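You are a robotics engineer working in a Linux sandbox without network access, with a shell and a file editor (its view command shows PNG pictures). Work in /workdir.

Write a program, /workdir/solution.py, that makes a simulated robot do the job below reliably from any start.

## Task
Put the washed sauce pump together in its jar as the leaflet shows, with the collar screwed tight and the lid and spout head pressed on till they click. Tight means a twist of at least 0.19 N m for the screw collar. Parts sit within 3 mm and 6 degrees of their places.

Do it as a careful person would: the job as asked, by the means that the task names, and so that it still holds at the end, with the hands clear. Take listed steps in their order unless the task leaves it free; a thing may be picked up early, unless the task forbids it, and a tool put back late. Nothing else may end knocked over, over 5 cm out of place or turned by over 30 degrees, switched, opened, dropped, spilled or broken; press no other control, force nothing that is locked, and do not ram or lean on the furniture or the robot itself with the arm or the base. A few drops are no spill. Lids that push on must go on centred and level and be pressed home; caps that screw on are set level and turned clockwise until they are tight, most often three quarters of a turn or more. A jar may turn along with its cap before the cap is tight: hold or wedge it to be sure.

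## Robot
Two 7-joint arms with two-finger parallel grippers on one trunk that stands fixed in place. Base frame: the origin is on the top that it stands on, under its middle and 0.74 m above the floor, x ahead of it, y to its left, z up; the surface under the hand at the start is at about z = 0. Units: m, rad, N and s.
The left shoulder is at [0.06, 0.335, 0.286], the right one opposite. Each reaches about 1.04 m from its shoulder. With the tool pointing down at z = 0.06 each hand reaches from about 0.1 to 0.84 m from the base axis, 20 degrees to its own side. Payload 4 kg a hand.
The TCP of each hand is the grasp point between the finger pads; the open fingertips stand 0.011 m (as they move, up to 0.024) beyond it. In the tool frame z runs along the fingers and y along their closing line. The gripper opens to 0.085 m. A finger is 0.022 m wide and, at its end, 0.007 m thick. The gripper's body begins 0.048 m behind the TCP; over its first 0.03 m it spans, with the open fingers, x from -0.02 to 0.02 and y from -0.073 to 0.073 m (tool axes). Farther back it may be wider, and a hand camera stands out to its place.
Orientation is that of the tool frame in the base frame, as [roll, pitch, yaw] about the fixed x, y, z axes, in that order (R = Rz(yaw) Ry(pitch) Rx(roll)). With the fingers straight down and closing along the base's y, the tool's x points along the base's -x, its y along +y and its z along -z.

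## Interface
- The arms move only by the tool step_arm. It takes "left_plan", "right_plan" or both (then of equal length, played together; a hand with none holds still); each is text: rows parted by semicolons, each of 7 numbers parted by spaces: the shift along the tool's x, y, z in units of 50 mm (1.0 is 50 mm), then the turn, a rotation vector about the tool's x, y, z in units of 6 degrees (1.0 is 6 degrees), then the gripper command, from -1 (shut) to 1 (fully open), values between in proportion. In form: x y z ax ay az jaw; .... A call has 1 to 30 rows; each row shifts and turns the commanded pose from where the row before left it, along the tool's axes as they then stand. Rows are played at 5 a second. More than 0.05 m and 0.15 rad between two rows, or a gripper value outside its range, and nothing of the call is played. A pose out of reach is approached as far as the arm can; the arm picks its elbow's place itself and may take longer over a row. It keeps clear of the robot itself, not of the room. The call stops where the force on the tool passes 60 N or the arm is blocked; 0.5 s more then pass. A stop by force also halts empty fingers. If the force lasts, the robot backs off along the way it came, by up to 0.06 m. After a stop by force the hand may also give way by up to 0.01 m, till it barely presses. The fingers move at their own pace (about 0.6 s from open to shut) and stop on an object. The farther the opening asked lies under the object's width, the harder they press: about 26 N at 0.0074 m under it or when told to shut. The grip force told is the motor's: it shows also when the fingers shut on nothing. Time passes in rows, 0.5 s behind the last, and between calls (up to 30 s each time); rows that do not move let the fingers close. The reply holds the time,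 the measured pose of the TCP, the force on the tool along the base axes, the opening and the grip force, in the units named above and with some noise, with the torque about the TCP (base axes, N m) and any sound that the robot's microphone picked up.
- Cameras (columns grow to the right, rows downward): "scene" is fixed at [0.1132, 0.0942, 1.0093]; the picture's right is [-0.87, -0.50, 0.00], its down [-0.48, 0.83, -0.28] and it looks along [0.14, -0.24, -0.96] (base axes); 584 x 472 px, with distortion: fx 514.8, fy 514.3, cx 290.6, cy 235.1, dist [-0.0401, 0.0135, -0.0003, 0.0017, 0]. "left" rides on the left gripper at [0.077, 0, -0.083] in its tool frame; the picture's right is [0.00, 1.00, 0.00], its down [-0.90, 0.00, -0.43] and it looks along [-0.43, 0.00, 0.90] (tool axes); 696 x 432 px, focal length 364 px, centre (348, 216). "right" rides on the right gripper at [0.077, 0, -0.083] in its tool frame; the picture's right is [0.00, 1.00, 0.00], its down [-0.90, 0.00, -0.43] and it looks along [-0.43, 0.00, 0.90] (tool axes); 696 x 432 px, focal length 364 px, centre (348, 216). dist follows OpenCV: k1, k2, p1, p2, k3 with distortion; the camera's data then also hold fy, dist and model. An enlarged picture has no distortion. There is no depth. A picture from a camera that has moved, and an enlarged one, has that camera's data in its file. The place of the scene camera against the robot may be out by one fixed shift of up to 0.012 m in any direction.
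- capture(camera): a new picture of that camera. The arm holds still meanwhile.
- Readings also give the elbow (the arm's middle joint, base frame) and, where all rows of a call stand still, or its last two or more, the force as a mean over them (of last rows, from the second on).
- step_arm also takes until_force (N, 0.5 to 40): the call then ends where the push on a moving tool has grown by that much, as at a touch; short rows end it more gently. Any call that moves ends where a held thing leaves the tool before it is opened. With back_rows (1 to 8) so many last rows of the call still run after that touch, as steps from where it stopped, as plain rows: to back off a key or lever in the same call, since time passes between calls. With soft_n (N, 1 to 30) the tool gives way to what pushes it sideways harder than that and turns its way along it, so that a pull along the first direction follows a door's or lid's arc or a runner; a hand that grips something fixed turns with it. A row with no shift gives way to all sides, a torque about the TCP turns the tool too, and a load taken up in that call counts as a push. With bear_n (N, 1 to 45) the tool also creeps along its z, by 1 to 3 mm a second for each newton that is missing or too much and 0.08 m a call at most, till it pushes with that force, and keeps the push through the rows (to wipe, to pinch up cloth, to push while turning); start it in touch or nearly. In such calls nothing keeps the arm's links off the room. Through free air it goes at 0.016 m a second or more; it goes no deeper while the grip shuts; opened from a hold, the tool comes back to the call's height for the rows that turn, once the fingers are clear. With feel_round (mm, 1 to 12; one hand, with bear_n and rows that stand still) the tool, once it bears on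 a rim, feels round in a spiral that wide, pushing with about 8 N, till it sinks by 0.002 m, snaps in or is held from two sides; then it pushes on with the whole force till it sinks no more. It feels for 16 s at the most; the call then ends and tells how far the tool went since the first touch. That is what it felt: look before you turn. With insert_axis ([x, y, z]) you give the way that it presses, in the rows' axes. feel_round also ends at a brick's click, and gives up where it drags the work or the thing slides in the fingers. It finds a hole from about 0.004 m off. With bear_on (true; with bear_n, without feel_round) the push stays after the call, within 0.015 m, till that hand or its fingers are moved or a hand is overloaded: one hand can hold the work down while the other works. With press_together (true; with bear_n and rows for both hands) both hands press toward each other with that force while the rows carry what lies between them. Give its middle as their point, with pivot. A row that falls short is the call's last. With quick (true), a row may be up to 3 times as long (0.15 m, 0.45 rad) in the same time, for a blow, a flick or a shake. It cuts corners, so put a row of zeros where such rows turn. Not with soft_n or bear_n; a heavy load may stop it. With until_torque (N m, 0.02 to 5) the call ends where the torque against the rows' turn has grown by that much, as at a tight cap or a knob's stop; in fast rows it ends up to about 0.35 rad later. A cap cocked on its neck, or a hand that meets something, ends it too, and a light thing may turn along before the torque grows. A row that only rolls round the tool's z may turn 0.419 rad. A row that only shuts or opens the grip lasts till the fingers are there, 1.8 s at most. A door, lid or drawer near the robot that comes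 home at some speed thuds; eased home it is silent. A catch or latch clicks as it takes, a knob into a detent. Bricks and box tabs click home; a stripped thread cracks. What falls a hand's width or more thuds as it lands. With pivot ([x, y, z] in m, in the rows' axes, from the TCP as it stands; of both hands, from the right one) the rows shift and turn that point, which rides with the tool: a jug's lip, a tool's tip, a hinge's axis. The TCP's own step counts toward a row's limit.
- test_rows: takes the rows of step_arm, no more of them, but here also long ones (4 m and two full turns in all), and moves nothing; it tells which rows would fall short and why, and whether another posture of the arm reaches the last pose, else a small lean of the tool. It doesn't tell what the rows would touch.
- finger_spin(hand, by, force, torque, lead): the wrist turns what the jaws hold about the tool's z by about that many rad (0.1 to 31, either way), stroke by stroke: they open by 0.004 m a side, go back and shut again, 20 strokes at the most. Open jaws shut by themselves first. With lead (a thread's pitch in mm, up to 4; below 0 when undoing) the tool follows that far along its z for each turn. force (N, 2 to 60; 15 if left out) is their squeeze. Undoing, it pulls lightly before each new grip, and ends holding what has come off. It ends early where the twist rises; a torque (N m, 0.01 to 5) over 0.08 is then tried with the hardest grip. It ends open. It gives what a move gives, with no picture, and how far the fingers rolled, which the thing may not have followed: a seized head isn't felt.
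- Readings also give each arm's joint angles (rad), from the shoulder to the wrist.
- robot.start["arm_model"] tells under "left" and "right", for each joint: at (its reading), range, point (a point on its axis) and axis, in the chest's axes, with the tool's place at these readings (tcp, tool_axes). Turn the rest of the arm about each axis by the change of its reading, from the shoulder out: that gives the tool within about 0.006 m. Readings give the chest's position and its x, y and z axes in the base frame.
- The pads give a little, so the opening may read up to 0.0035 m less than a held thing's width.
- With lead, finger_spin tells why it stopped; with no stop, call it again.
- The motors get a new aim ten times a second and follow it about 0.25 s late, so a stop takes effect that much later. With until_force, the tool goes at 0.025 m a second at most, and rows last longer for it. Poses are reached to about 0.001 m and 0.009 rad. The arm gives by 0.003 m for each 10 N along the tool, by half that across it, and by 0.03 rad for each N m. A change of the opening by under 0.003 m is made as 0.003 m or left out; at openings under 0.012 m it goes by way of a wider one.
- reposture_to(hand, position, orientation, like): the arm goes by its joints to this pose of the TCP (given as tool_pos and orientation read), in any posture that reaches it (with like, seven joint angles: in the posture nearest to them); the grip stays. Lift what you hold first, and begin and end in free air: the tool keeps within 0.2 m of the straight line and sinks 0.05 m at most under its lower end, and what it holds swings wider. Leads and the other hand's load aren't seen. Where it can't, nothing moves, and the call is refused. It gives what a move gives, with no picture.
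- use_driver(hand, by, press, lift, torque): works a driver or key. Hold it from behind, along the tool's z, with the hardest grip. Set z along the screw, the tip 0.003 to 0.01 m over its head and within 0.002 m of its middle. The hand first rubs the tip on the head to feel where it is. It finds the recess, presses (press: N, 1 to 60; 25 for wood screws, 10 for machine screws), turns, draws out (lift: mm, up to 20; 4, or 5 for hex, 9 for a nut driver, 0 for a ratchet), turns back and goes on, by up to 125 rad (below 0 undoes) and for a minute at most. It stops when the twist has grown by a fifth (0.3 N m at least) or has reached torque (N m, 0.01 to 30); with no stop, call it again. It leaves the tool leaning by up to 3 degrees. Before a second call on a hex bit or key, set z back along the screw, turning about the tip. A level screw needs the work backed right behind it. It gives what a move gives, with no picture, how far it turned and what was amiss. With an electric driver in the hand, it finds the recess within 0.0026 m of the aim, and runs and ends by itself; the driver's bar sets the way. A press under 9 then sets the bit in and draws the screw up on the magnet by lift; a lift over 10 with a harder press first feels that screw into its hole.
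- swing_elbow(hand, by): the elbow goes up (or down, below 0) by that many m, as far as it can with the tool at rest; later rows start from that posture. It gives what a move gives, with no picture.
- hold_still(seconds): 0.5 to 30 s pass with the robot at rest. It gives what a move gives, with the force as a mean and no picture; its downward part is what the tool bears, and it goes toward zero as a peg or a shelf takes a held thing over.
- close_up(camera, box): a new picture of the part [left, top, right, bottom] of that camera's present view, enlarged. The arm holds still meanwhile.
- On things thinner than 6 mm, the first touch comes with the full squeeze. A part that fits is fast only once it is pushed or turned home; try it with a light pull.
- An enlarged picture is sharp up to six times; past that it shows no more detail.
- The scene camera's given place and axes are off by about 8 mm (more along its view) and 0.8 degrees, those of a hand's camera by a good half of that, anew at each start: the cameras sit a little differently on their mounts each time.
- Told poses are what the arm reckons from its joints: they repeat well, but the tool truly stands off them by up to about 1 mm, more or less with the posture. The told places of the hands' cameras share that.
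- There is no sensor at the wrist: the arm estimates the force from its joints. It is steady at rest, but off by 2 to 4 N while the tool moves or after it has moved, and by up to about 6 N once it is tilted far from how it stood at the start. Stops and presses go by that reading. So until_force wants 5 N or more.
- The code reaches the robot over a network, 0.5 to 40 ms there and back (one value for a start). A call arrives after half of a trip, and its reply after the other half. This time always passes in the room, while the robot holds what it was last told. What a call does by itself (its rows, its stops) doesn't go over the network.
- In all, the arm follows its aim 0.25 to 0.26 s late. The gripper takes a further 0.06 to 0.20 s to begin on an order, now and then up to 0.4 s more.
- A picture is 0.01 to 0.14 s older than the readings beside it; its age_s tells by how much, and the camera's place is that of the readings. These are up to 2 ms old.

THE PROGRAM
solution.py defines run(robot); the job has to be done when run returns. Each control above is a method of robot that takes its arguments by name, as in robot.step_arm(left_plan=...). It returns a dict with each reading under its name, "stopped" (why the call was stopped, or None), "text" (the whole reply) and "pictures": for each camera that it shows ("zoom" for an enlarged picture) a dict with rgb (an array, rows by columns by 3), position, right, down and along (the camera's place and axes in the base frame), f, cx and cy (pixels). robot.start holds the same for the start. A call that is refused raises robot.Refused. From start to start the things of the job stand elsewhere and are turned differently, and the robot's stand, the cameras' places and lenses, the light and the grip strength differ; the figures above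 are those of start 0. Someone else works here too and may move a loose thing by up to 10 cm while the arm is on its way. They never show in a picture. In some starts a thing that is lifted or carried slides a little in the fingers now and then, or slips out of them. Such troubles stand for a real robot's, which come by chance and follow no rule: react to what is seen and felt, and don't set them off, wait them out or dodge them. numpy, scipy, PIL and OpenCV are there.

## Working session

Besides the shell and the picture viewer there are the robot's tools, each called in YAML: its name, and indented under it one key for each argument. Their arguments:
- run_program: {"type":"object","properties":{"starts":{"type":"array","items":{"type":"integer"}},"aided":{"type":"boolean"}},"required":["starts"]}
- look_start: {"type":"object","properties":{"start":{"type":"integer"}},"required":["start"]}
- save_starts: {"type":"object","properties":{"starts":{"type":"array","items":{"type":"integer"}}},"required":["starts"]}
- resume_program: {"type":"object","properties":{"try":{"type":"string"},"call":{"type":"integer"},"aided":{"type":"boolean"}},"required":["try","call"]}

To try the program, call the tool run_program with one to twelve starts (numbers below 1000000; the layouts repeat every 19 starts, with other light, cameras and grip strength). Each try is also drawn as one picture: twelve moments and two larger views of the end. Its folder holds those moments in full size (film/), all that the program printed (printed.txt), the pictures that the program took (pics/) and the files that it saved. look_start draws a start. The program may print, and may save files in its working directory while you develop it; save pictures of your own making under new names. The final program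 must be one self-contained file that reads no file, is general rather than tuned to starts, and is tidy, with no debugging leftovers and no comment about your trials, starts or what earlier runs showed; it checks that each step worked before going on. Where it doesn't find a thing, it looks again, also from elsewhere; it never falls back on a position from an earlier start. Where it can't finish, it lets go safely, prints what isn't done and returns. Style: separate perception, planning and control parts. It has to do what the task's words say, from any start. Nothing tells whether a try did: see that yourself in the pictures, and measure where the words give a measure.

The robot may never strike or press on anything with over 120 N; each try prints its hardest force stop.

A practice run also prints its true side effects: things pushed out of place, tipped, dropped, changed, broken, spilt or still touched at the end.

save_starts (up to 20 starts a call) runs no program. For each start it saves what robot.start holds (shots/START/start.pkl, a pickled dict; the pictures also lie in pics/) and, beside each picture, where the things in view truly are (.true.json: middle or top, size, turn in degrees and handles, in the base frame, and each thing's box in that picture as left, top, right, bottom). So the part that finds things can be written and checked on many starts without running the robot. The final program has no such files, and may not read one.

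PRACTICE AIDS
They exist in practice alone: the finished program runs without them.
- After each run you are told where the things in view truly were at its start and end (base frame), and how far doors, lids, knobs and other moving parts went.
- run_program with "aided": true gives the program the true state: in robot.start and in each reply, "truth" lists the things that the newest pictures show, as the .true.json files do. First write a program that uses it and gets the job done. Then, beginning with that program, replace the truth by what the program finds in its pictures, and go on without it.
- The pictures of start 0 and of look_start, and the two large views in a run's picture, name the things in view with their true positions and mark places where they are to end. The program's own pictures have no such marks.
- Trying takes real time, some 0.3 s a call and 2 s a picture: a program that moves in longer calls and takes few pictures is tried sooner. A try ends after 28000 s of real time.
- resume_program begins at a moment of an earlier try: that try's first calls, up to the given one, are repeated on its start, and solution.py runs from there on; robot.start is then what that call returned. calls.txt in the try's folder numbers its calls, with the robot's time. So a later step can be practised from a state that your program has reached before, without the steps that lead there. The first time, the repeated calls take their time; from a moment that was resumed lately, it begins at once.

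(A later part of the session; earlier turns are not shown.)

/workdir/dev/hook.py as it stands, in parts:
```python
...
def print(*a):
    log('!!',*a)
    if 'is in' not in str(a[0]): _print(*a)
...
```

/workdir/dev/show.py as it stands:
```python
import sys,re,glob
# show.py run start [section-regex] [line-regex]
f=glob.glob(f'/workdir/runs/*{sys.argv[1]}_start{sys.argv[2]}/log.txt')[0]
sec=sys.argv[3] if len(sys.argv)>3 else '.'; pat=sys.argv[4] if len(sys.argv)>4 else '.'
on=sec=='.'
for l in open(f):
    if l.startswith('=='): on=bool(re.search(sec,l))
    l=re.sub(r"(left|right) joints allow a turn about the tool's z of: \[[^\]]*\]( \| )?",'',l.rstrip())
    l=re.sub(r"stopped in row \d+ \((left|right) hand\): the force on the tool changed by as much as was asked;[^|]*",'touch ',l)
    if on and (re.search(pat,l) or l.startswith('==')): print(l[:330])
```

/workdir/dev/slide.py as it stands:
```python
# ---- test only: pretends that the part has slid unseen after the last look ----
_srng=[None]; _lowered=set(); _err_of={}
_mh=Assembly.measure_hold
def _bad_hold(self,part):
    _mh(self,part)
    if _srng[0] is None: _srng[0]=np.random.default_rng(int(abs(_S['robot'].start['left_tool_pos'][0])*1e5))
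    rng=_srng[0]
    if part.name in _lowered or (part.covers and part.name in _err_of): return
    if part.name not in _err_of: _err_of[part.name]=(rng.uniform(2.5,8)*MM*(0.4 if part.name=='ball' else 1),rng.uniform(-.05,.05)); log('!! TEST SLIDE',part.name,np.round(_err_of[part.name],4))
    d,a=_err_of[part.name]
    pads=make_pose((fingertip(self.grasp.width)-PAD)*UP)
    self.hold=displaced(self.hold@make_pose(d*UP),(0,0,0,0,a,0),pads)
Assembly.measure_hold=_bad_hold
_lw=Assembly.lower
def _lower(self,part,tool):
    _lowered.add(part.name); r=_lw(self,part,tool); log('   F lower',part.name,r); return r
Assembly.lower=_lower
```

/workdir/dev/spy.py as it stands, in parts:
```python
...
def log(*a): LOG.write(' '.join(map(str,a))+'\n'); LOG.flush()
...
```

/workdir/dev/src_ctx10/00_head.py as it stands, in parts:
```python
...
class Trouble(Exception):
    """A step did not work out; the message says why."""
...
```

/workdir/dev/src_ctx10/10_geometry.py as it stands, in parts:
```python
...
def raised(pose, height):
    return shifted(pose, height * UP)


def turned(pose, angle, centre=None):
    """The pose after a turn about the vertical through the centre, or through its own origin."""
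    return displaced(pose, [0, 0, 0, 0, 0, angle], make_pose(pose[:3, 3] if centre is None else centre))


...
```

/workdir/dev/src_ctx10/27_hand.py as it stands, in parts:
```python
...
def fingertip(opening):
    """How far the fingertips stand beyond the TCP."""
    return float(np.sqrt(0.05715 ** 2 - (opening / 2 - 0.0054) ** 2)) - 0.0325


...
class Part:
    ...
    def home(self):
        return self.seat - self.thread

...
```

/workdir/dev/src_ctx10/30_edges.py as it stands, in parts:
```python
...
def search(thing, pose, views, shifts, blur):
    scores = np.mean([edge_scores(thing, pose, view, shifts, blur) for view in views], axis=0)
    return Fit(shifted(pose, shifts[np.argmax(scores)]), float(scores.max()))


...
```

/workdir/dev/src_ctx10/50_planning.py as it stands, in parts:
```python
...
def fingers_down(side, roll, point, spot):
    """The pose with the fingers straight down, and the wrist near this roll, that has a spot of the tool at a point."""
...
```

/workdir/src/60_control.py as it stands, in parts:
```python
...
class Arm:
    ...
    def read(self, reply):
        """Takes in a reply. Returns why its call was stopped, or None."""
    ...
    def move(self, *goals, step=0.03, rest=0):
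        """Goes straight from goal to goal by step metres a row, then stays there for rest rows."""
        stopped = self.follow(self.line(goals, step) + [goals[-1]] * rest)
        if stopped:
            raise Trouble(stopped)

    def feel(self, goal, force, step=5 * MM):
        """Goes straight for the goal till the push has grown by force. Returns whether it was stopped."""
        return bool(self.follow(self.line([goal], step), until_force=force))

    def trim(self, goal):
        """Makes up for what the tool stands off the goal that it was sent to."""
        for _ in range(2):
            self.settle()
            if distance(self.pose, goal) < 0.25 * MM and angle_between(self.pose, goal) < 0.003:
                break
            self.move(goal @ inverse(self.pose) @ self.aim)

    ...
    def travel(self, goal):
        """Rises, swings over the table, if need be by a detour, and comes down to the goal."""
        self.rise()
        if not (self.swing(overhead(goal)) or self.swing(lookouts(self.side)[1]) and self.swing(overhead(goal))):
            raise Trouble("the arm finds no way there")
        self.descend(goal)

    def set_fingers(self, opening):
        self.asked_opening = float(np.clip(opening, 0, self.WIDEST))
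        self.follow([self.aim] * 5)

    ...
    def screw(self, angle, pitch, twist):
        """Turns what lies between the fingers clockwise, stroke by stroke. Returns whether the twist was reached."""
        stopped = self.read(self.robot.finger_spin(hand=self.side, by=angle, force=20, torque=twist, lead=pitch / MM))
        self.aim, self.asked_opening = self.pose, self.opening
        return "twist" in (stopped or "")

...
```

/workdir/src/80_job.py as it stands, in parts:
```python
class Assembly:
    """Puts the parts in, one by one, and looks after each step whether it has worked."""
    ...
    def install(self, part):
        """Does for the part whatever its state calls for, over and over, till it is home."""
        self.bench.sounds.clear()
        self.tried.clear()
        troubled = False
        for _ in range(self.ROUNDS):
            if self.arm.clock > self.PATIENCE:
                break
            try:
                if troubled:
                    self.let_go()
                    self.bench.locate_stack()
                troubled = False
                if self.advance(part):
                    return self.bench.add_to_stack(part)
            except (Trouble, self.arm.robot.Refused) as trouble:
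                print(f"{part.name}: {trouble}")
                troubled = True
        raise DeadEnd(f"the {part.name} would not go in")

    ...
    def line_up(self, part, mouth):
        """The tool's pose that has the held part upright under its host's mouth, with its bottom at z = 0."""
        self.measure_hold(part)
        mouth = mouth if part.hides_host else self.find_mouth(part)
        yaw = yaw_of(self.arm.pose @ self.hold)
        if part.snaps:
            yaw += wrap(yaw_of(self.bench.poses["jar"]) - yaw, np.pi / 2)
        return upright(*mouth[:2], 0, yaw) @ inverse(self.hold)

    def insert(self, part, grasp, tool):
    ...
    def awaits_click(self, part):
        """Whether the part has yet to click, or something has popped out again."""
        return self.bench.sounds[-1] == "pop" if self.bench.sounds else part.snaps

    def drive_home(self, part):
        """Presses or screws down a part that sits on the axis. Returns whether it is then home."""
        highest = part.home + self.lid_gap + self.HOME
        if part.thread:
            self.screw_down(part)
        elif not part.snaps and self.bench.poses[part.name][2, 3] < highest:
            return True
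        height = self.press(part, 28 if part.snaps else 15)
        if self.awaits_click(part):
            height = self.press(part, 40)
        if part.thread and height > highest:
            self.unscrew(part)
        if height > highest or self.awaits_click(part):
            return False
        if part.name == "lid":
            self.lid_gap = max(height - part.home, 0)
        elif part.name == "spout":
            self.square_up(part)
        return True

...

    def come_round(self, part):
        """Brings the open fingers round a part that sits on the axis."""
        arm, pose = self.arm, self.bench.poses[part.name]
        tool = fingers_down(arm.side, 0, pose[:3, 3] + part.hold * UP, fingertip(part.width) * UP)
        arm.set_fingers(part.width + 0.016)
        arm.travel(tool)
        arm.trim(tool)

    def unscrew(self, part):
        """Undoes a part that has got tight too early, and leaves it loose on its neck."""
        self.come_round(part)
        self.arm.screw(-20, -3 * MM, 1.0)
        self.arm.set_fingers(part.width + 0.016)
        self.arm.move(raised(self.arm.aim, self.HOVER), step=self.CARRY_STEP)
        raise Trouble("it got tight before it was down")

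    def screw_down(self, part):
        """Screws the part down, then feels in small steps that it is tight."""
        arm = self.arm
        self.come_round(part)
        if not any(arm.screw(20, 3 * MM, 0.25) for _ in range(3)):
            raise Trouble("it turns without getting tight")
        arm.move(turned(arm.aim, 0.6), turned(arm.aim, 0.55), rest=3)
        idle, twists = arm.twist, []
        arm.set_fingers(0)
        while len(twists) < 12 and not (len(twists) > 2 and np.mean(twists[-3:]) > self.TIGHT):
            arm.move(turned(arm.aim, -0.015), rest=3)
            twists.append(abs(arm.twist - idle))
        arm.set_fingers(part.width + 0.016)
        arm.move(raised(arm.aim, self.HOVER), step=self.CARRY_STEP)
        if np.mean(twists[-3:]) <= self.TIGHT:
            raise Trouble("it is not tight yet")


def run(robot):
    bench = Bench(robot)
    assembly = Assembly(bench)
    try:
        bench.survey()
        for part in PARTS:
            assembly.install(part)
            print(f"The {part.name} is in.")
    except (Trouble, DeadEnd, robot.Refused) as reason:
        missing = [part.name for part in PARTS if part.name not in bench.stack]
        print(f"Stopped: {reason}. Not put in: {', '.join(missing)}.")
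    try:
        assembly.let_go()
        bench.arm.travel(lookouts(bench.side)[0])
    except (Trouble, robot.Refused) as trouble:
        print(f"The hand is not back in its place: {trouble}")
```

```bash
cd /workdir && python3 dev/show.py 036 63 collar | grep -v " hold \|F rate" | cut -c1-190 | grep -A75 "fit_held" | grep -v "repo\|step l.* 3[12][0-9]\.[0-9] F\|w 5[678].. g 4" | head -60; grep "heard" runs/036_start63/log.txt | cut -c1-200
```

```text
   F fit_held collar pic 422 sup 0.70 d 0.4 0.4 0.2 err -0.3 -0.1 -0.3 tilt 0.2/0 cpu 0.2
   F fit_resting lid pic 423 sup 0.82 d 0.1 0.2 -0.1 err -0.0 0.1 -0.1 tilt 0.1/0 dyaw -0.0 cpu 0.4
      ** moved ball [0.221, 0.073, 0.029] 49.0 15 -> [0.222, 0.073, 0.029] 49.0 13
  430 step l t883.7 p 221.0 73.9 163.6 F -0.7 1.2 0.7 Tz -0.130 w 56.0 g 39 {'until_force': 8} collar:221 73 141 y152 t0 STOP touch heard: pop
  431 step l t885.6 p 221.0 74.0 163.6 F -1.1 1.3 0.2 Tz -0.100 w 76.0 g 0  collar:221 73 141 y152 t0  heard: snap
  432 step l t886.9 p 220.8 73.9 209.6 F -2.1 0.3 -1.0 Tz -0.150 w 76.0 g 0  collar:221 73 141 y152 t0
  435 step l t890.9 p 221.1 73.0 253.5 F -1.7 0.9 0.2 Tz 0.080 w 76.0 g 0  collar:221 73 141 y152 t0
  436 step l t892.6 p 221.0 73.1 253.7 F -1.7 0.7 0.3 Tz 0.070 w 85.2 g 0  collar:221 73 141 y152 t0
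   F fit_threaded collar pic 438 sup 0.63 d 0.7 0.4 9.4 err 0.6 0.5 0.4 tilt 0.4/0 cpu 0.3
  439 step l t895.8 p 221.0 73.0 253.7 F -1.7 0.6 0.4 Tz 0.080 w 72.0 g 0  collar:221 73 141 y152 t0
  442 step l t899.8 p 221.1 73.3 199.9 F -1.0 0.0 1.1 Tz -0.040 w 72.0 g 0  collar:221 73 141 y152 t0
  443 step l t901.9 p 221.4 73.2 162.7 F -1.3 0.5 1.4 Tz -0.100 w 72.0 g 0 {'until_force': 10} collar:221 73 141 y152 t0
  445 step l t903.6 p 221.6 74.7 162.8 F -1.2 0.7 0.8 Tz -0.010 w 72.0 g 0  collar:221 73 141 y152 t0
  447 step l t905.4 p 221.7 72.9 164.1 F -1.0 2.0 0.2 Tz 0.020 w 72.0 g 0  collar:221 73 141 y152 t0
  448 fing l t969.9 p 220.9 73.6 156.9 F -1.5 1.4 0.7 Tz -0.110 w 69.9 g 0 ELBOW y 0.32 j 0.06 0.94 -1.68 2.15 0.98 1.32 3.06 {'by': 20, 'force': 20, 'torque': 0.25, 'lead': 3.0} collar:221 
      ** moved ball [0.222, 0.073, 0.029] 49.0 13 -> [0.22, 0.073, 0.029] 49.0 13
  449 fing l t992.5 p 220.9 72.8 156.9 F 0.0 1.9 -0.5 Tz -0.270 w 56.0 g 39 {'by': 20, 'force': 20, 'torque': 0.25, 'lead': 3.0} collar:221 73 132 y160 t0 STOP it has come off its thread and
  450 fing l t1003.6 p 220.9 72.9 156.9 F -0.5 0.9 -0.1 Tz -0.110 w 69.9 g 0 {'by': 20, 'force': 20, 'torque': 0.25, 'lead': 3.0} collar:221 73 132 y156 t0 STOP the twist at the wrist rose t
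  451 step l t1005.9 p 220.8 73.0 156.7 F -0.8 1.2 0.0 Tz -0.050 w 69.9 g 0  collar:221 73 132 y156 t0
  454 step l t1010.3 p 220.9 72.8 157.0 F -1.5 0.8 1.3 Tz 0.240 w 56.4 g 39  collar:221 73 132 y156 t0
  455 step l t1011.6 p 220.9 72.8 157.0 F -1.7 1.0 1.3 Tz 0.180 w 56.4 g 39  collar:221 73 132 y155 t0
  456 step l t1012.9 p 220.9 72.8 156.9 F -0.9 1.0 0.7 Tz 0.230 w 56.4 g 39  collar:221 73 132 y154 t0
  457 step l t1014.2 p 220.9 72.8 156.9 F -0.5 0.2 0.1 Tz 0.270 w 56.4 g 39  collar:221 73 132 y153 t0
  458 step l t1015.5 p 220.9 72.8 156.9 F -1.7 -0.8 0.4 Tz 0.210 w 56.4 g 38  collar:221 73 132 y152 t0
  459 step l t1017.4 p 221.0 72.9 156.9 F -0.6 0.1 0.2 Tz -0.150 w 72.4 g 0  collar:221 73 132 y152 t0
  460 step l t1018.8 p 220.2 72.8 206.8 F -0.3 0.4 -0.8 Tz -0.150 w 72.4 g 0  collar:221 73 132 y152 t0
  461 step l t1020.7 p 220.2 72.8 206.7 F -0.4 0.3 -0.6 Tz -0.180 w 32.4 g 0  collar:221 73 132 y152 t0
  464 step l t1027.2 p 221.4 73.2 200.1 F -1.4 1.2 1.1 Tz 0.020 w 32.4 g 0  collar:221 73 132 y152 t0
  465 step l t1028.0 p 221.3 73.6 198.1 F 0.4 1.4 2.1 Tz -0.070 w 32.4 g 0 {'until_force': 10} collar:221 73 132 y152 t0
  466 step l t1028.9 p 222.0 73.3 188.1 F -0.1 1.8 1.3 Tz -0.010 w 32.4 g 0 {'until_force': 8} collar:221 73 132 y152 t0
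  467 step l t1031.7 p 221.9 73.7 173.8 F -0.8 0.8 3.6 Tz -0.080 w 32.4 g 0 {'until_force': 15} collar:221 73 132 y152 t0 STOP touch
   F felt collar force 15 off 0.1
!! The collar is in.
  161 step l t388.1 p 221.6 73.7 149.5 F -0.2 -0.9 2.0 Tz 0.110 w 32.0 g 0 {'until_force': 40} lid:221 73 109 y174 t0 STOP touch heard: snap
  344 step r t704.3 p 250.9 24.2 270.8 F 1.7 0.0 -2.1 Tz 0.100 w 52.4 g 0  bush:311 -51 9 y-160 t0  heard: thud
  430 step l t883.7 p 221.0 73.9 163.6 F -0.7 1.2 0.7 Tz -0.130 w 56.0 g 39 {'until_force': 8} collar:221 73 141 y152 t0 STOP touch heard: pop
  431 step l t885.6 p 221.0 74.0 163.6 F -1.1 1.3 0.2 Tz -0.100 w 76.0 g 0  collar:221 73 141 y152 t0  heard: snap
  553 step l t1188.7 p 221.2 71.3 214.9 F -0.7 3.4 19.5 Tz -0.110 w 37.6 g 39 {'until_force': 22} spout:218 35 195 y-6 t0  heard: snap
```

```bash
cd /workdir && grep -h " fing " runs/0[2-4]*/log.txt | sed 's/.*lead/lead/' | sed 's/collar:[^ ]* [^ ]* [^ ]* y[^ ]* t[0-9]*//' | sed 's/fingers rolled.*//' | sort | uniq -c; grep -h "come off" runs/0*/log.txt | cut -c1-420 | head -5; for f in runs/0[2-4]*/log.txt; do grep -c " fing " $f; done | sort | uniq -c; python3 dev/show.py 036 63 collar | grep "^  4[45][0-9] " | cut -c1-330 | sed -n 7,14p
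```

```text
     48 lead': 3.0}   
      1 lead': 3.0}   hardest press of base, trunk or arm so far: 69 N | stops so far: 2 | 
      1 lead': 3.0}  STOP it has come off its thread and is still held 
     50 lead': 3.0}  STOP the twist at the wrist rose to the torque asked for 
      1 lead': 3.0}  STOP the twist at the wrist rose to the torque asked for hardest press of base, trunk or arm so far: 69 N | stops so far: 2 | 
  449 fing l t992.5 p 220.9 72.8 156.9 F 0.0 1.9 -0.5 Tz -0.270 w 56.0 g 39 {'by': 20, 'force': 20, 'torque': 0.25, 'lead': 3.0} collar:221 73 132 y160 t0 STOP it has come off its thread and is still held fingers rolled: 1.658 | strokes: 3 | stopped: it has come off its thread and is still held
     25 0
     47 2
      1 3
      1 4
  446 hold l t904.6 p 221.6 74.6 162.9 F -1.1 0.7 0.8 Tz -0.010 w 72.0 g 0  collar:221 73 141 y152 t0
  447 step l t905.4 p 221.7 72.9 164.1 F -1.0 2.0 0.2 Tz 0.020 w 72.0 g 0  collar:221 73 141 y152 t0
  448 fing l t969.9 p 220.9 73.6 156.9 F -1.5 1.4 0.7 Tz -0.110 w 69.9 g 0 ELBOW y 0.32 j 0.06 0.94 -1.68 2.15 0.98 1.32 3.06 {'by': 20, 'force': 20, 'torque': 0.25, 'lead': 3.0} collar:221 73 133 y-89 t0  fingers rolled: 16.755 | strokes: 6
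  449 fing l t992.5 p 220.9 72.8 156.9 F 0.0 1.9 -0.5 Tz -0.270 w 56.0 g 39 {'by': 20, 'force': 20, 'torque': 0.25, 'lead': 3.0} collar:221 73 132 y160 t0 STOP it has come off its thread and is still held fingers rolled: 1.658 | strokes: 3 | stopped: it has come off its thread and is still held
  450 fing l t1003.6 p 220.9 72.9 156.9 F -0.5 0.9 -0.1 Tz -0.110 w 69.9 g 0 {'by': 20, 'force': 20, 'torque': 0.25, 'lead': 3.0} collar:221 73 132 y156 t0 STOP the twist at the wrist rose to the torque asked for fingers rolled: 0.017 | strokes: 2 | stopped: the twist at the wrist rose to the torque asked for
  451 step l t1005.9 p 220.8 73.0 156.7 F -0.8 1.2 0.0 Tz -0.050 w 69.9 g 0  collar:221 73 132 y156 t0
  452 step l t1007.6 p 220.9 72.8 156.9 F -0.3 0.7 1.4 Tz -0.070 w 56.4 g 40  collar:221 73 132 y156 t0
  453 step l t1009.0 p 221.0 72.8 156.9 F -0.3 0.8 1.3 Tz 0.130 w 56.4 g 40  collar:221 73 132 y156 t0
```

```bash
cd /workdir && python3 - <<'E'
import glob,re
for f in sorted(glob.glob('runs/0[2-4]*/log.txt')):
    L=open(f).read().split('\n')
    idx=[i for i,l in enumerate(L) if ' fing ' in l and 'rose to' in l]
    for i in idx[:1]:
        rows=[l for l in L[i+1:i+22] if ' step ' in l]
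        tz=[float(re.search(r'Tz (\S+)',l).group(1)) for l in rows]; w=[float(re.search(r' w (\S+)',l).group(1)) for l in rows]
        k=next((j for j in range(1,len(w)) if w[j]>65),len(w))
        print(f[5:-8],[round(t-tz[0],2) for t in tz[2:k]],end=' | ')
E
```

```text
020_start38 [0.28, 0.31, 0.34] | 021_start35 [0.38, 0.41, 0.39] | 024_start34 [0.22, 0.19, 0.2, 0.27, 0.24, 0.3, 0.39] | 024_start36 [0.26, 0.26, 0.25, 0.24, 0.33, 0.28] | 024_start39 [0.27, 0.41, 0.34] | 024_start41 [0.24, 0.29, 0.33] | 027_start37 [0.28, 0.35, 0.4] | 027_start39 [0.26, 0.4, 0.3] | 027_start43 [0.34, 0.32, 0.68] | 027_start45 [0.37, 0.29, 0.33] | 027_start46 [0.27, 0.6, 0.68] | 027_start47 [0.27, 0.31, 0.31] | 029_start48 [0.04, 0.19, 0.26, 0.28, 0.32] | 029_start49 [0.18, 0.23, 0.31, 0.29, 0.35] | 029_start50 [0.24, 0.3, 0.26, 0.32] | 029_start51 [0.24, 0.41, 0.49] | 029_start52 [0.33, 0.29, 0.41] | 029_start53 [0.24, 0.36, 0.36] | 029_start54 [0.33, 0.37, 0.44] | 029_start55 [0.15, 0.13, 0.16, 0.26, 0.12, 0.23, 0.22, 0.24, 0.33, 0.72] | 030_start44 [0.05, 0.1, 0.27, 0.25, 0.32, 0.31] | 030_start56 [0.05, 0.07, 0.05, 0.22, 0.3, 0.37] | 030_start57 [0.17, 0.37, 0.39] | 030_start58 [0.22, 0.37, 0.4] | 030_start60 [0.38, 0.5, 0.33] | 031_start52 [0.43, 0.46, 0.53] | 031_start55 [0.2, 0.38, 0.35] | 031_start56 [0.32, 0.36, 0.26] | 031_start57 [0.45, 0.6, 0.58] | 031_start61 [0.24, 0.36, 0.37] | 031_start62 [0.28, 0.26, 0.4] | 034_start111 [0.33, 0.34, 0.32] | 034_start112 [0.07, 0.32, 0.37, 0.28] | 034_start114 [0.25, 0.34, 0.35] | 035_start63 [0.22, 0.3, 0.26, 0.24, 0.33, 0.17, 0.27, 0.39, 0.31] | 035_start64 [0.15, 0.25, 0.31, 0.3] | 035_start65 [0.41, 0.44, 0.37] | 035_start66 [0.27, 0.25, 0.38] | 035_start67 [0.29, 0.3, 0.4] | 035_start68 [0.27, 0.34, 0.34] | 036_start63 [0.18, 0.29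, 0.23, 0.28, 0.32, 0.26] | 036_start66 [0.26, 0.33, 0.3] | 036_start68 [0.32, 0.27, 0.31] | 044_start69 [0.03, 0.07, 0.33, 0.4, 0.88] | 044_start70 [0.22, 0.33, 0.27, 0.31] | 044_start71 [0.24, 0.34, 0.33] | 044_start72 [0.45, 0.25, 0.3] | 044_start73 [0.16, 0.19, 0.35, 0.55] | 044_start74 [0.22, 0.46, 0.37] | 
```

```bash
cd /workdir && python3 - <<'E'
p='src/80_job.py'; s=open(p).read()
s=s.replace('''        self.bench.sounds.clear()
        self.tried.clear()
''','''        if part.snaps:
            self.bench.sounds.clear()
        self.tried.clear()
''')
s=s.replace('''        """Whether the part has yet to click, or something has popped out again."""
        return self.bench.sounds[-1] == "pop" if self.bench.sounds else part.snaps
''','''        """Whether the part, or the lid that it is screwed to, has yet to click or has popped out again."""
        return bool(part.snaps or part.thread) and self.bench.sounds[-1:] != ["snap"]
''')
s=s.replace('''        if part.thread and height > highest:
            self.unscrew(part)
''','''        if part.thread and self.awaits_click(part):
            raise Trouble("the lid under it has not clicked in again")
        if part.thread and height > highest:
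            self.unscrew(part)
''')
a=s.index('    def come_round(self, part):'); b=s.index('def run(robot):')
s=s[:a]+'''    def come_round(self, part):
        """Brings the open fingers round a part that sits on the axis. Returns how wide they are."""
        arm, pose, opening = self.arm, self.bench.poses[part.name], part.width + 0.016
        tool = fingers_down(arm.side, 0, pose[:3, 3] + part.hold * UP, fingertip(part.width) * UP)
        arm.set_fingers(opening)
        arm.travel(tool)
        arm.trim(tool)
        return opening

    def unscrew(self, part):
        """Undoes a part that has got tight too early, and leaves it loose on its neck."""
        opening = self.come_round(part)
        self.arm.screw(-20, -3 * MM, 1.0)
        self.arm.set_fingers(opening)
        raise Trouble("it got tight before it was down")

    def screw_down(self, part):
        """Screws the part down tight. If the lid under it has popped loose, that is then put right."""
        arm, opening = self.arm, self.come_round(part)
        stiff = any(arm.screw(20, 3 * MM, 0.25) for _ in range(4))
        arm.set_fingers(opening)
        tight = stiff and self.tighten()
        arm.set_fingers(opening)
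        if not tight:
            raise Trouble("it turns without getting tight")
        if self.awaits_click(part):
            self.reseat_lid()
            arm.set_fingers(opening)
        arm.move(raised(arm.aim, self.HOVER), step=self.CARRY_STEP)

    def tighten(self):
        """Grips the collar anew and turns it on in small steps. Returns whether it is felt to be tight."""
        arm = self.arm
        arm.move(turned(arm.aim, 0.6), turned(arm.aim, 0.55), rest=3)
        idle, twists = arm.twist, []
        arm.set_fingers(0)
        for _ in range(12):
            arm.move(turned(arm.aim, -0.015), rest=3)
            twists.append(abs(arm.twist - idle))
            if sum(twists[-3:]) / 3 > self.TIGHT:
                return True
        return False

    def reseat_lid(self):
        """Lifts the lid a little by its collar, as only then can it click in again, and pushes it home."""
        self.arm.set_fingers(0)
        self.arm.feel(raised(self.arm.aim, 5 * MM), 10, step=MM / 2)
        self.arm.feel(raised(self.arm.aim, -0.016), 28, step=MM)


'''+s[b:]
open(p,'w').write(s)
E
cat > dev/pop.py <<'E'
# ---- test only: pops the lid on purpose when the collar has been set on ----
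_lw2=Assembly.lower; _popped=[]
def _lower2(self,part,tool):
    r=_lw2(self,part,tool)
    if part.name=='collar' and r and not _popped:
        _popped.append(1); log('!! TEST POP'); a=self.arm.aim; self.arm.move(raised(a,.028),step=.014); self.arm.feel(raised(a,.001),5,step=MM)
    return r
Assembly.lower=_lower2
E
python3 dev/build.py dev/spy.py dev/hook.py dev/slide.py dev/pop.py; awk 'length>120 {print FILENAME": "FNR}' src/*.py
```

```text
2181 lines
```

run_program:
  starts: [69,75,76,77]
  aided: true

```text
start 69: the program ran to its end; ended at 1399 s after 705 calls; force stops 0; side effects: none; picture: runs/046_start69/film.png
truly, at the start (base frame, m): sauce jar middle [0.457, 0.086, 0.05], turned -3.0 degrees; pump barrel middle [0.385, -0.377, 0.061], turned 55.0 degrees; valve ball middle [0.448, -0.327, 0.009], turned 109.0 degrees; pump spring middle [0.319, 0.141, 0.029], turned -136.0 degrees; pump plunger middle [0.293, -0.173, 0.048], turned 34.0 degrees; guide bush middle [0.383, -0.134, 0.009], turned -9.0 degrees; portion ring middle [0.474, -0.116, 0.008], turned -107.0 degrees; jar lid middle [0.232, 0.274, 0.017], turned -3.0 degrees; screw collar middle [0.307, 0.388, 0.018], turned -167.0 degrees; spout head middle [0.397, 0.241, 0.016], turned -141.0 degrees; leaflet middle [0.665, 0.047, 0.133], turned -88.0 degrees; ball rest middle [0.309, -0.085, 0.01], turned -90.0 degrees
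truly, at the end (base frame, m): sauce jar middle [0.457, 0.086, 0.05], turned -4.0 degrees; pump plunger middle [0.457, 0.086, 0.146], turned 33.0 degrees; portion ring middle [0.457, 0.086, 0.158], turned -71.0 degrees; jar lid middle [0.457, 0.086, 0.109], turned -5.0 degrees; screw collar middle [0.457, 0.086, 0.132], turned 156.0 degrees; spout head middle [0.455, 0.05, 0.196], turned -3.0 degrees
spring: it does not go onto the barrel
bush: it is no longer where it was seen

start 75: the program ran to its end; ended at 1203 s after 615 calls; force stops 0; side effects: none; picture: runs/046_start75/film.png
truly, at the start (base frame, m): sauce jar middle [0.194, -0.018, 0.05], turned 175.0 degrees; pump barrel middle [0.331, -0.27, 0.061], turned -170.0 degrees; valve ball middle [0.352, -0.45, 0.009], turned -37.0 degrees; pump spring middle [0.408, -0.294, 0.029], turned 11.0 degrees; pump plunger middle [0.289, -0.176, 0.048], turned 52.0 degrees; guide bush middle [0.148, -0.275, 0.009], turned -27.0 degrees; portion ring middle [0.266, -0.3, 0.008], turned 130.0 degrees; jar lid middle [0.401, -0.091, 0.017], turned -175.0 degrees; screw collar middle [0.25, 0.176, 0.018], turned -154.0 degrees; spout head middle [0.382, 0.057, 0.016], turned 47.0 degrees; leaflet middle [0.592, -0.079, 0.133], turned -89.0 degrees; ball rest middle [0.259, -0.235, 0.01], turned -90.0 degrees
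truly, at the end (base frame, m): sauce jar middle [0.191, -0.012, 0.05], turned 175.0 degrees; portion ring middle [0.192, -0.013, 0.158], turned 161.0 degrees; jar lid middle [0.191, -0.012, 0.109], turned 175.0 degrees; screw collar middle [0.191, -0.012, 0.132], turned 178.0 degrees; spout head middle [0.194, 0.023, 0.196], turned 175.0 degrees; ball rest middle [0.259, -0.235, 0.01], turned -90.0 degrees

start 76: the program ran to its end; ended at 1604 s after 780 calls; force stops 0; side effects: none; picture: runs/046_start76/film.png
truly, at the start (base frame, m): sauce jar middle [0.41, -0.096, 0.05], turned -88.0 degrees; pump barrel middle [0.349, -0.364, 0.061], turned -33.0 degrees; valve ball middle [0.395, 0.048, 0.009], turned 100.0 degrees; pump spring middle [0.468, -0.237, 0.029], turned -12.0 degrees; pump plunger middle [0.18, -0.252, 0.048], turned 142.0 degrees; guide bush middle [0.191, -0.399, 0.009], turned 133.0 degrees; portion ring middle [0.222, -0.081, 0.008], turned -18.0 degrees; jar lid middle [0.241, 0.066, 0.017], turned -13.0 degrees; screw collar middle [0.415, 0.256, 0.018], turned -153.0 degrees; spout head middle [0.417, 0.107, 0.016], turned -77.0 degrees; leaflet middle [0.677, -0.12, 0.133], turned -88.0 degrees; ball rest middle [0.309, -0.235, 0.01], turned -90.0 degrees
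truly, at the end (base frame, m): sauce jar middle [0.41, -0.094, 0.05], turned -88.0 degrees; pump plunger middle [0.41, -0.095, 0.147], turned 90.0 degrees; portion ring middle [0.41, -0.095, 0.16], turned -61.0 degrees; jar lid middle [0.41, -0.094, 0.11], turned 2.0 degrees; screw collar middle [0.41, -0.094, 0.134], turned 180.0 degrees; spout head middle [0.374, -0.096, 0.197], turned -88.0 degrees; ball rest middle [0.309, -0.235, 0.01], turned -90.0 degrees
plunger: stopped in row 3 (right hand): the held thing left the tool; the commanded pose is now the measured one
plunger: the hand met something on its way down

start 77: the program ran to its end; ended at 1164 s after 600 calls; force stops 0; side effects: none; picture: runs/046_start77/film.png
truly, at the start (base frame, m): sauce jar middle [0.277, 0.047, 0.05], turned 79.0 degrees; pump barrel middle [0.333, -0.242, 0.061], turned -131.0 degrees; valve ball middle [0.544, -0.025, 0.009], turned -121.0 degrees; pump spring middle [0.45, -0.048, 0.029], turned -52.0 degrees; pump plunger middle [0.504, -0.132, 0.048], turned 45.0 degrees; guide bush middle [0.434, -0.154, 0.009], turned 100.0 degrees; jar lid middle [0.306, 0.237, 0.017], turned 160.0 degrees; screw collar middle [0.477, 0.02, 0.018], turned 110.0 degrees; spout head middle [0.482, 0.333, 0.016], turned -177.0 degrees; leaflet middle [0.675, 0.035, 0.133], turned -89.0 degrees; ball rest middle [0.309, -0.135, 0.01], turned -90.0 degrees
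truly, at the end (base frame, m): sauce jar middle [0.277, 0.047, 0.05], turned 79.0 degrees; portion ring middle [0.277, 0.046, 0.158], turned 178.0 degrees; jar lid middle [0.277, 0.047, 0.109], turned 170.0 degrees; screw collar middle [0.277, 0.047, 0.132], turned 112.0 degrees; spout head middle [0.312, 0.04, 0.196], turned 80.0 degrees
collar: it has caught on the jar
```

```bash
cd /workdir; for s in 69 75 76 77; do echo "-- $s"; grep "heard:.*\(pop\|snap\)\|TEST POP\|F felt collar" runs/046_start$s/log.txt | cut -c1-175; done
```

```text
-- 69
  161 step l t379.1 p 461.7 86.0 134.1 F -4.3 1.7 15.0 Tz -0.350 w 43.6 g 42 {'until_force': 22} lid:457 86 109 y-3 t0  heard: snap
  537 step l t1021.4 p 458.1 85.3 163.9 F -1.5 -1.6 0.0 Tz -0.130 w 58.0 g 43 {'until_force': 8} collar:457 86 141 y158 t0 STOP touch heard: pop
!! TEST POP
  570 step l t1167.7 p 457.3 86.1 157.6 F -5.9 2.4 17.9 Tz 0.080 w 57.6 g 43 {'until_force': 28} collar:457 86 132 y156 t0  heard: snap
   F felt collar force 15 off -0.3
  697 step l t1384.8 p 458.5 85.4 235.2 F -2.0 0.2 23.0 Tz -0.030 w 0.0 g 33 {'until_force': 28} spout:456 50 196 y-3 t0  heard: snap
-- 75
  175 step r t405.7 p 193.7 -17.4 132.3 F 0.5 1.5 0.4 Tz 0.040 w 44.9 g 39 {'until_force': 22} lid:194 -18 109 y176 t0 STOP touch heard: snap
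!! TEST POP
   F felt collar force 15 off 0.6
  593 step r t1171.1 p 191.5 -10.1 215.2 F 0.1 -0.8 2.9 Tz -0.200 w 38.0 g 40 {'until_force': 22} spout:195 25 195 y175 t1 STOP touch heard: snap
-- 76
  192 step l t470.8 p 409.7 -95.6 134.1 F -0.5 -0.4 0.6 Tz 0.200 w 64.5 g 0  lid:410 -96 110 y2 t0  heard: snap
!! TEST POP
   F felt collar force 15 off 1.5
  772 step l t1592.0 p 411.4 -95.6 236.8 F -0.7 1.2 22.6 Tz 0.020 w 0.0 g 19 {'until_force': 28} spout:375 -98 197 y-88 t0  heard: snap
-- 77
  163 step l t376.8 p 276.6 46.7 132.2 F 0.4 6.0 16.9 Tz 0.080 w 44.9 g 30 {'until_force': 22} lid:277 47 109 y170 t0  heard: snap
   F felt collar force 15 off 0.1
  578 step l t1131.1 p 277.7 45.4 215.0 F -3.5 3.1 18.0 Tz -0.110 w 38.1 g 30 {'until_force': 22} spout:314 38 196 y80 t0  heard: snap
```

```bash
cd /workdir && export OMP_NUM_THREADS=1; python3 dev/show.py 046 76 plunger | grep -v " hold \|F rate" | cut -c1-190 | grep -B9 -A5 "met something" | head -40
```

```text
  430 step r t925.5 p 377.6 -127.3 150.0 F 2.2 0.2 -1.3 Tz 0.100 w 11.7 g 28  plunger:379 -126 133 y-172 t116
  432 step r t929.4 p 377.9 -127.1 156.4 F 1.5 0.0 -3.1 Tz 0.100 w 11.7 g 28 {'until_force': 8} plunger:379 -126 139 y-172 t116
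      ** slid plunger [0.1 0.5 1. ] tilt 116 99 Fz -0.4 z 0.2008
  433 step r t932.8 p 472.1 -260.1 200.8 F 0.5 1.2 -0.4 Tz -0.070 w 11.7 g 29  plunger:473 -263 183 y-151 t99
      ** slid plunger [-0.3 -0.1 -0.6] tilt 99 94 Fz -0.3 z 0.2009
  434 step r t933.9 p 498.0 -295.7 200.9 F 0.2 0.4 -0.3 Tz -0.020 w 11.7 g 29  plunger:500 -300 184 y-150 t94
  435 step r t934.6 p 497.9 -296.1 199.9 F 0.6 0.1 -0.1 Tz -0.070 w 11.7 g 29  plunger:500 -301 183 y-150 t94
      ** shifted plunger [0.5, -0.301, 0.183] -150.0 -> [0.538, -0.361, 0.018] 102.0 83 tool [0.4978, -0.2954, 0.1783]
  436 step r t935.9 p 497.8 -295.4 178.3 F -0.1 -0.2 1.6 Tz -0.080 w 0.0 g 24 {'until_force': 10} plunger:538 -361 18 y102 t83 STOP stopped in row 5 (right hand): the held thing left the too
!! plunger: the hand met something on its way down
      ** shifted plunger [0.538, -0.361, 0.018] 102.0 -> [0.54, -0.363, 0.01] -32.0 95 tool [0.4977, -0.2954, 0.1783]
  437 step r t937.8 p 497.7 -295.4 178.3 F 0.1 -0.1 1.5 Tz -0.070 w 32.1 g 0  plunger:540 -363 10 y-32 t95
  438 step r t939.5 p 497.1 -295.5 320.4 F 0.8 0.4 0.3 Tz -0.120 w 32.1 g 0  plunger:540 -363 10 y-32 t95
  439 repo r t941.4 p 409.6 -97.3 320.2 F 2.4 -0.8 0.0 Tz -0.110 w 32.1 g 0  plunger:540 -363 10 y-32 t95
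   F fit_resting lid pic 441 sup 0.70 d 0.4 -0.1 0.8 err 0.5 -1.0 -0.2 tilt 0.1/0 dyaw 0.2 cpu 0.6
```

```bash
cd /workdir && sed -i 's/the hand met something on its way down/the hand was stopped on its way down/' src/60_control.py && python3 dev/build.py && python3 -c "import ast;ast.parse(open('solution.py').read())" && awk 'length>120' solution.py | wc -l; grep -c "_S\[\|TEST" solution.py; cp solution.py dev/solution_v3.py; rm -rf dev/src_ctx10; cp -r src dev/src_ctx10; rm -rf runs/038_start126/pics
```

```text
2012 lines
0
0
```

run_program:
  starts: [126,133,134,135,136,137,138,139]

```text
start 126: the program ran to its end; ended at 1120 s after 542 calls; force stops 0; side effects: none; picture: runs/047_start126/film.png
truly, at the start (base frame, m): sauce jar middle [0.457, 0.086, 0.05], turned -3.0 degrees; pump barrel middle [0.385, -0.377, 0.061], turned 55.0 degrees; valve ball middle [0.448, -0.327, 0.009], turned 109.0 degrees; pump spring middle [0.319, 0.141, 0.029], turned -136.0 degrees; pump plunger middle [0.293, -0.173, 0.048], turned 34.0 degrees; guide bush middle [0.383, -0.134, 0.009], turned -9.0 degrees; portion ring middle [0.474, -0.116, 0.008], turned -107.0 degrees; jar lid middle [0.232, 0.274, 0.017], turned -3.0 degrees; screw collar middle [0.307, 0.388, 0.018], turned -167.0 degrees; spout head middle [0.397, 0.241, 0.016], turned -141.0 degrees; leaflet middle [0.665, 0.047, 0.133], turned -88.0 degrees; ball rest middle [0.309, -0.085, 0.01], turned -90.0 degrees
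truly, at the end (base frame, m): sauce jar middle [0.457, 0.086, 0.05], turned -3.0 degrees; pump plunger middle [0.457, 0.085, 0.146], turned 34.0 degrees; portion ring middle [0.457, 0.084, 0.158], turned -77.0 degrees; jar lid middle [0.457, 0.086, 0.109], turned -3.0 degrees; screw collar middle [0.457, 0.086, 0.132], turned 141.0 degrees; spout head middle [0.455, 0.049, 0.196], turned -4.0 degrees
The lid is in.
The barrel is in.
The ball is in.
The spring is in.
The plunger is in.
The bush is in.
The collar is in.
The ring is in.
The spout is in.

start 133: the program ran to its end; ended at 1248 s after 601 calls; force stops 0; side effects: none; picture: runs/047_start133/film.png
truly, at the start (base frame, m): sauce jar middle [0.41, -0.096, 0.05], turned -88.0 degrees; pump barrel middle [0.349, -0.364, 0.061], turned -33.0 degrees; valve ball middle [0.395, 0.048, 0.009], turned 100.0 degrees; pump spring middle [0.468, -0.237, 0.029], turned -12.0 degrees; pump plunger middle [0.18, -0.252, 0.048], turned 142.0 degrees; guide bush middle [0.191, -0.399, 0.009], turned 133.0 degrees; portion ring middle [0.222, -0.081, 0.008], turned -18.0 degrees; jar lid middle [0.241, 0.066, 0.017], turned -13.0 degrees; screw collar middle [0.415, 0.256, 0.018], turned -153.0 degrees; spout head middle [0.417, 0.107, 0.016], turned -77.0 degrees; ball rest middle [0.309, -0.235, 0.01], turned -90.0 degrees; leaflet middle [0.677, -0.12, 0.133], turned -88.0 degrees
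truly, at the end (base frame, m): sauce jar middle [0.41, -0.096, 0.05], turned -88.0 degrees; pump plunger middle [0.41, -0.097, 0.146], turned 141.0 degrees; portion ring middle [0.41, -0.097, 0.158], turned -38.0 degrees; jar lid middle [0.41, -0.096, 0.109], turned 2.0 degrees; screw collar middle [0.41, -0.096, 0.132], turned -177.0 degrees; spout head middle [0.374, -0.099, 0.196], turned -86.0 degrees; ball rest middle [0.309, -0.235, 0.01], turned -90.0 degrees
The lid is in.
barrel: stopped in row 5 (right hand): the held thing left the tool; the commanded pose is now the measured one
The barrel is in.
The ball is in.
The spring is in.
The plunger is in.
The bush is in.
The collar is in.
ring: it is no longer where it was seen
The ring is in.
The spout is in.

start 134: the program ran to its end; ended at 1133 s after 555 calls; force stops 0; side effects: none; picture: runs/047_start134/film.png
truly, at the start (base frame, m): sauce jar middle [0.277, 0.047, 0.05], turned 79.0 degrees; pump barrel middle [0.333, -0.242, 0.061], turned -131.0 degrees; valve ball middle [0.544, -0.025, 0.009], turned -121.0 degrees; pump spring middle [0.45, -0.048, 0.029], turned -51.0 degrees; pump plunger middle [0.504, -0.132, 0.048], turned 45.0 degrees; guide bush middle [0.434, -0.153, 0.009], turned 100.0 degrees; portion ring middle [0.342, -0.367, 0.008], turned 117.0 degrees; jar lid middle [0.306, 0.237, 0.017], turned 160.0 degrees; screw collar middle [0.477, 0.02, 0.018], turned 110.0 degrees; spout head middle [0.482, 0.333, 0.016], turned -177.0 degrees; leaflet middle [0.675, 0.035, 0.133], turned -89.0 degrees; ball rest middle [0.309, -0.135, 0.01], turned -90.0 degrees
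truly, at the end (base frame, m): sauce jar middle [0.277, 0.047, 0.05], turned 79.0 degrees; portion ring middle [0.277, 0.046, 0.158], turned 178.0 degrees; jar lid middle [0.277, 0.047, 0.109], turned 170.0 degrees; screw collar middle [0.277, 0.047, 0.132], turned 113.0 degrees; spout head middle [0.313, 0.04, 0.196], turned 80.0 degrees
The lid is in.
The barrel is in.
The ball is in.
The spring is in.
The plunger is in.
The bush is in.
The collar is in.
The ring is in.
The spout is in.

start 135: the program ran to its end; ended at 1194 s after 571 calls; force stops 0; side effects: none; picture: runs/047_start135/film.png
truly, at the start (base frame, m): sauce jar middle [0.368, 0.01, 0.05], turned 172.0 degrees; pump barrel middle [0.377, 0.154, 0.061], turned -26.0 degrees; valve ball middle [0.414, -0.35, 0.009], turned 172.0 degrees; pump spring middle [0.186, -0.04, 0.029], turned 101.0 degrees; pump plunger middle [0.516, -0.112, 0.048], turned 108.0 degrees; guide bush middle [0.381, -0.146, 0.009], turned 136.0 degrees; portion ring middle [0.331, -0.381, 0.008], turned 178.0 degrees; jar lid middle [0.188, 0.2, 0.017], turned -117.0 degrees; screw collar middle [0.361, 0.281, 0.018], turned -106.0 degrees; spout head middle [0.296, 0.43, 0.016], turned 149.0 degrees; leaflet middle [0.67, 0.066, 0.133], turned -94.0 degrees; ball rest middle [0.309, -0.135, 0.01], turned -90.0 degrees
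truly, at the end (base frame, m): sauce jar middle [0.368, 0.01, 0.05], turned 173.0 degrees; portion ring middle [0.368, 0.01, 0.158], turned -130.0 degrees; jar lid middle [0.368, 0.01, 0.109], turned -98.0 degrees; screw collar middle [0.368, 0.01, 0.132], turned -126.0 degrees; spout head middle [0.372, 0.045, 0.196], turned 173.0 degrees
The lid is in.
The barrel is in.
The ball is in.
The spring is in.
The plunger is in.
The bush is in.
The collar is in.
The ring is in.
The spout is in.

start 136: the program ran to its end; ended at 1168 s after 592 calls; force stops 0; side effects: none; picture: runs/047_start136/film.png
truly, at the start (base frame, m): sauce jar middle [0.268, -0.021, 0.05], turned -94.0 degrees; pump barrel middle [0.412, -0.33, 0.061], turned -94.0 degrees; valve ball middle [0.44, 0.031, 0.009], turned -136.0 degrees; pump spring middle [0.185, -0.278, 0.029], turned -121.0 degrees; pump plunger middle [0.432, -0.416, 0.048], turned 85.0 degrees; guide bush middle [0.428, -0.104, 0.009], turned 67.0 degrees; portion ring middle [0.385, -0.222, 0.008], turned -120.0 degrees; jar lid middle [0.241, 0.162, 0.017], turned -106.0 degrees; screw collar middle [0.377, 0.326, 0.018], turned 143.0 degrees; spout head middle [0.422, 0.141, 0.016], turned -100.0 degrees; leaflet middle [0.609, -0.105, 0.133], turned -89.0 degrees; ball rest middle [0.259, -0.185, 0.01], turned -90.0 degrees
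truly, at the end (base frame, m): sauce jar middle [0.268, -0.021, 0.05], turned -94.0 degrees; portion ring middle [0.267, -0.021, 0.158], turned -90.0 degrees; jar lid middle [0.268, -0.021, 0.109], turned -93.0 degrees; screw collar middle [0.268, -0.021, 0.132], turned 88.0 degrees; spout head middle [0.232, -0.018, 0.196], turned -93.0 degrees
The lid is in.
The barrel is in.
The ball is in.
The spring is in.
plunger: stopped in row 6 (right hand): the held thing left the tool; the commanded pose is now the measured one
The plunger is in.
The bush is in.
The collar is in.
The ring is in.
The spout is in.

start 137: the program ran to its end; ended at 1118 s after 547 calls; force stops 0; side effects: none; picture: runs/047_start137/film.png
truly, at the start (base frame, m): sauce jar middle [0.362, 0.089, 0.05], turned 86.0 degrees; pump barrel middle [0.417, -0.105, 0.061], turned 143.0 degrees; valve ball middle [0.291, -0.237, 0.009], turned 178.0 degrees; pump spring middle [0.542, -0.015, 0.029], turned -106.0 degrees; pump plunger middle [0.494, -0.191, 0.048], turned 116.0 degrees; guide bush middle [0.128, -0.061, 0.009], turned 56.0 degrees; portion ring middle [0.393, -0.307, 0.008], turned -178.0 degrees; jar lid middle [0.226, 0.257, 0.017], turned 179.0 degrees; screw collar middle [0.356, 0.32, 0.018], turned 156.0 degrees; spout head middle [0.473, 0.472, 0.016], turned 80.0 degrees; leaflet middle [0.673, 0.103, 0.133], turned -91.0 degrees; ball rest middle [0.309, -0.035, 0.01], turned -90.0 degrees
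truly, at the end (base frame, m): sauce jar middle [0.362, 0.089, 0.05], turned 86.0 degrees; portion ring middle [0.362, 0.088, 0.158], turned -119.0 degrees; jar lid middle [0.362, 0.089, 0.109], turned 176.0 degrees; screw collar middle [0.362, 0.089, 0.132], turned 132.0 degrees; spout head middle [0.398, 0.086, 0.196], turned 86.0 degrees
The lid is in.
The barrel is in.
The ball is in.
The spring is in.
The plunger is in.
The bush is in.
The collar is in.
The ring is in.
The spout is in.

start 138: the program ran to its end; ended at 1385 s after 664 calls; force stops 0; side effects: none; picture: runs/047_start138/film.png
truly, at the start (base frame, m): sauce jar middle [0.332, 0.124, 0.05], turned -13.0 degrees; pump barrel middle [0.331, -0.139, 0.061], turned 112.0 degrees; valve ball middle [0.45, -0.239, 0.009], turned 41.0 degrees; pump spring middle [0.425, -0.159, 0.029], turned 99.0 degrees; pump plunger middle [0.18, -0.231, 0.048], turned 165.0 degrees; guide bush middle [0.172, -0.111, 0.009], turned -38.0 degrees; portion ring middle [0.478, -0.031, 0.008], turned -111.0 degrees; jar lid middle [0.339, 0.335, 0.017], turned -101.0 degrees; screw collar middle [0.483, 0.326, 0.018], turned -43.0 degrees; leaflet middle [0.656, 0.098, 0.133], turned -88.0 degrees; ball rest middle [0.309, -0.035, 0.01], turned -90.0 degrees
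truly, at the end (base frame, m): sauce jar middle [0.332, 0.124, 0.05], turned -13.0 degrees; pump plunger middle [0.333, 0.124, 0.146], turned 123.0 degrees; portion ring middle [0.333, 0.124, 0.158], turned -109.0 degrees; jar lid middle [0.332, 0.124, 0.109], turned -104.0 degrees; screw collar middle [0.332, 0.124, 0.132], turned -68.0 degrees; spout head middle [0.324, 0.089, 0.196], turned -13.0 degrees
The lid is in.
The barrel is in.
The ball is in.
The spring is in.
plunger: stopped in row 7 (left hand): the held thing left the tool; the commanded pose is now the measured one
plunger: stopped in row 5 (left hand): the held thing left the tool; the commanded pose is now the measured one
The plunger is in.
The bush is in.
The collar is in.
The ring is in.
The spout is in.

start 139: the program ran to its end; ended at 1198 s after 579 calls; force stops 0; side effects: none; picture: runs/047_start139/film.png
truly, at the start (base frame, m): sauce jar middle [0.221, 0.073, 0.05], turned -6.0 degrees; pump barrel middle [0.396, -0.321, 0.061], turned -28.0 degrees; valve ball middle [0.399, -0.071, 0.009], turned 8.0 degrees; pump spring middle [0.465, -0.177, 0.029], turned -58.0 degrees; pump plunger middle [0.352, -0.064, 0.048], turned -80.0 degrees; guide bush middle [0.345, -0.135, 0.009], turned -79.0 degrees; portion ring middle [0.482, -0.051, 0.008], turned 156.0 degrees; jar lid middle [0.3, 0.242, 0.017], turned 177.0 degrees; screw collar middle [0.473, 0.224, 0.018], turned -179.0 degrees; spout head middle [0.391, 0.099, 0.016], turned -38.0 degrees; leaflet middle [0.638, 0.055, 0.133], turned -90.0 degrees; ball rest middle [0.259, -0.085, 0.01], turned -90.0 degrees
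truly, at the end (base frame, m): sauce jar middle [0.221, 0.073, 0.05], turned -7.0 degrees; portion ring middle [0.222, 0.072, 0.158], turned 126.0 degrees; jar lid middle [0.221, 0.073, 0.109], turned 172.0 degrees; screw collar middle [0.221, 0.073, 0.132], turned 122.0 degrees; spout head middle [0.217, 0.037, 0.196], turned -7.0 degrees
lid: stopped in row 9 (left hand): the held thing left the tool; the commanded pose is now the measured one
The lid is in.
The barrel is in.
The ball is in.
The spring is in.
The plunger is in.
The bush is in.
The collar is in.
The ring is in.
The spout is in.
```

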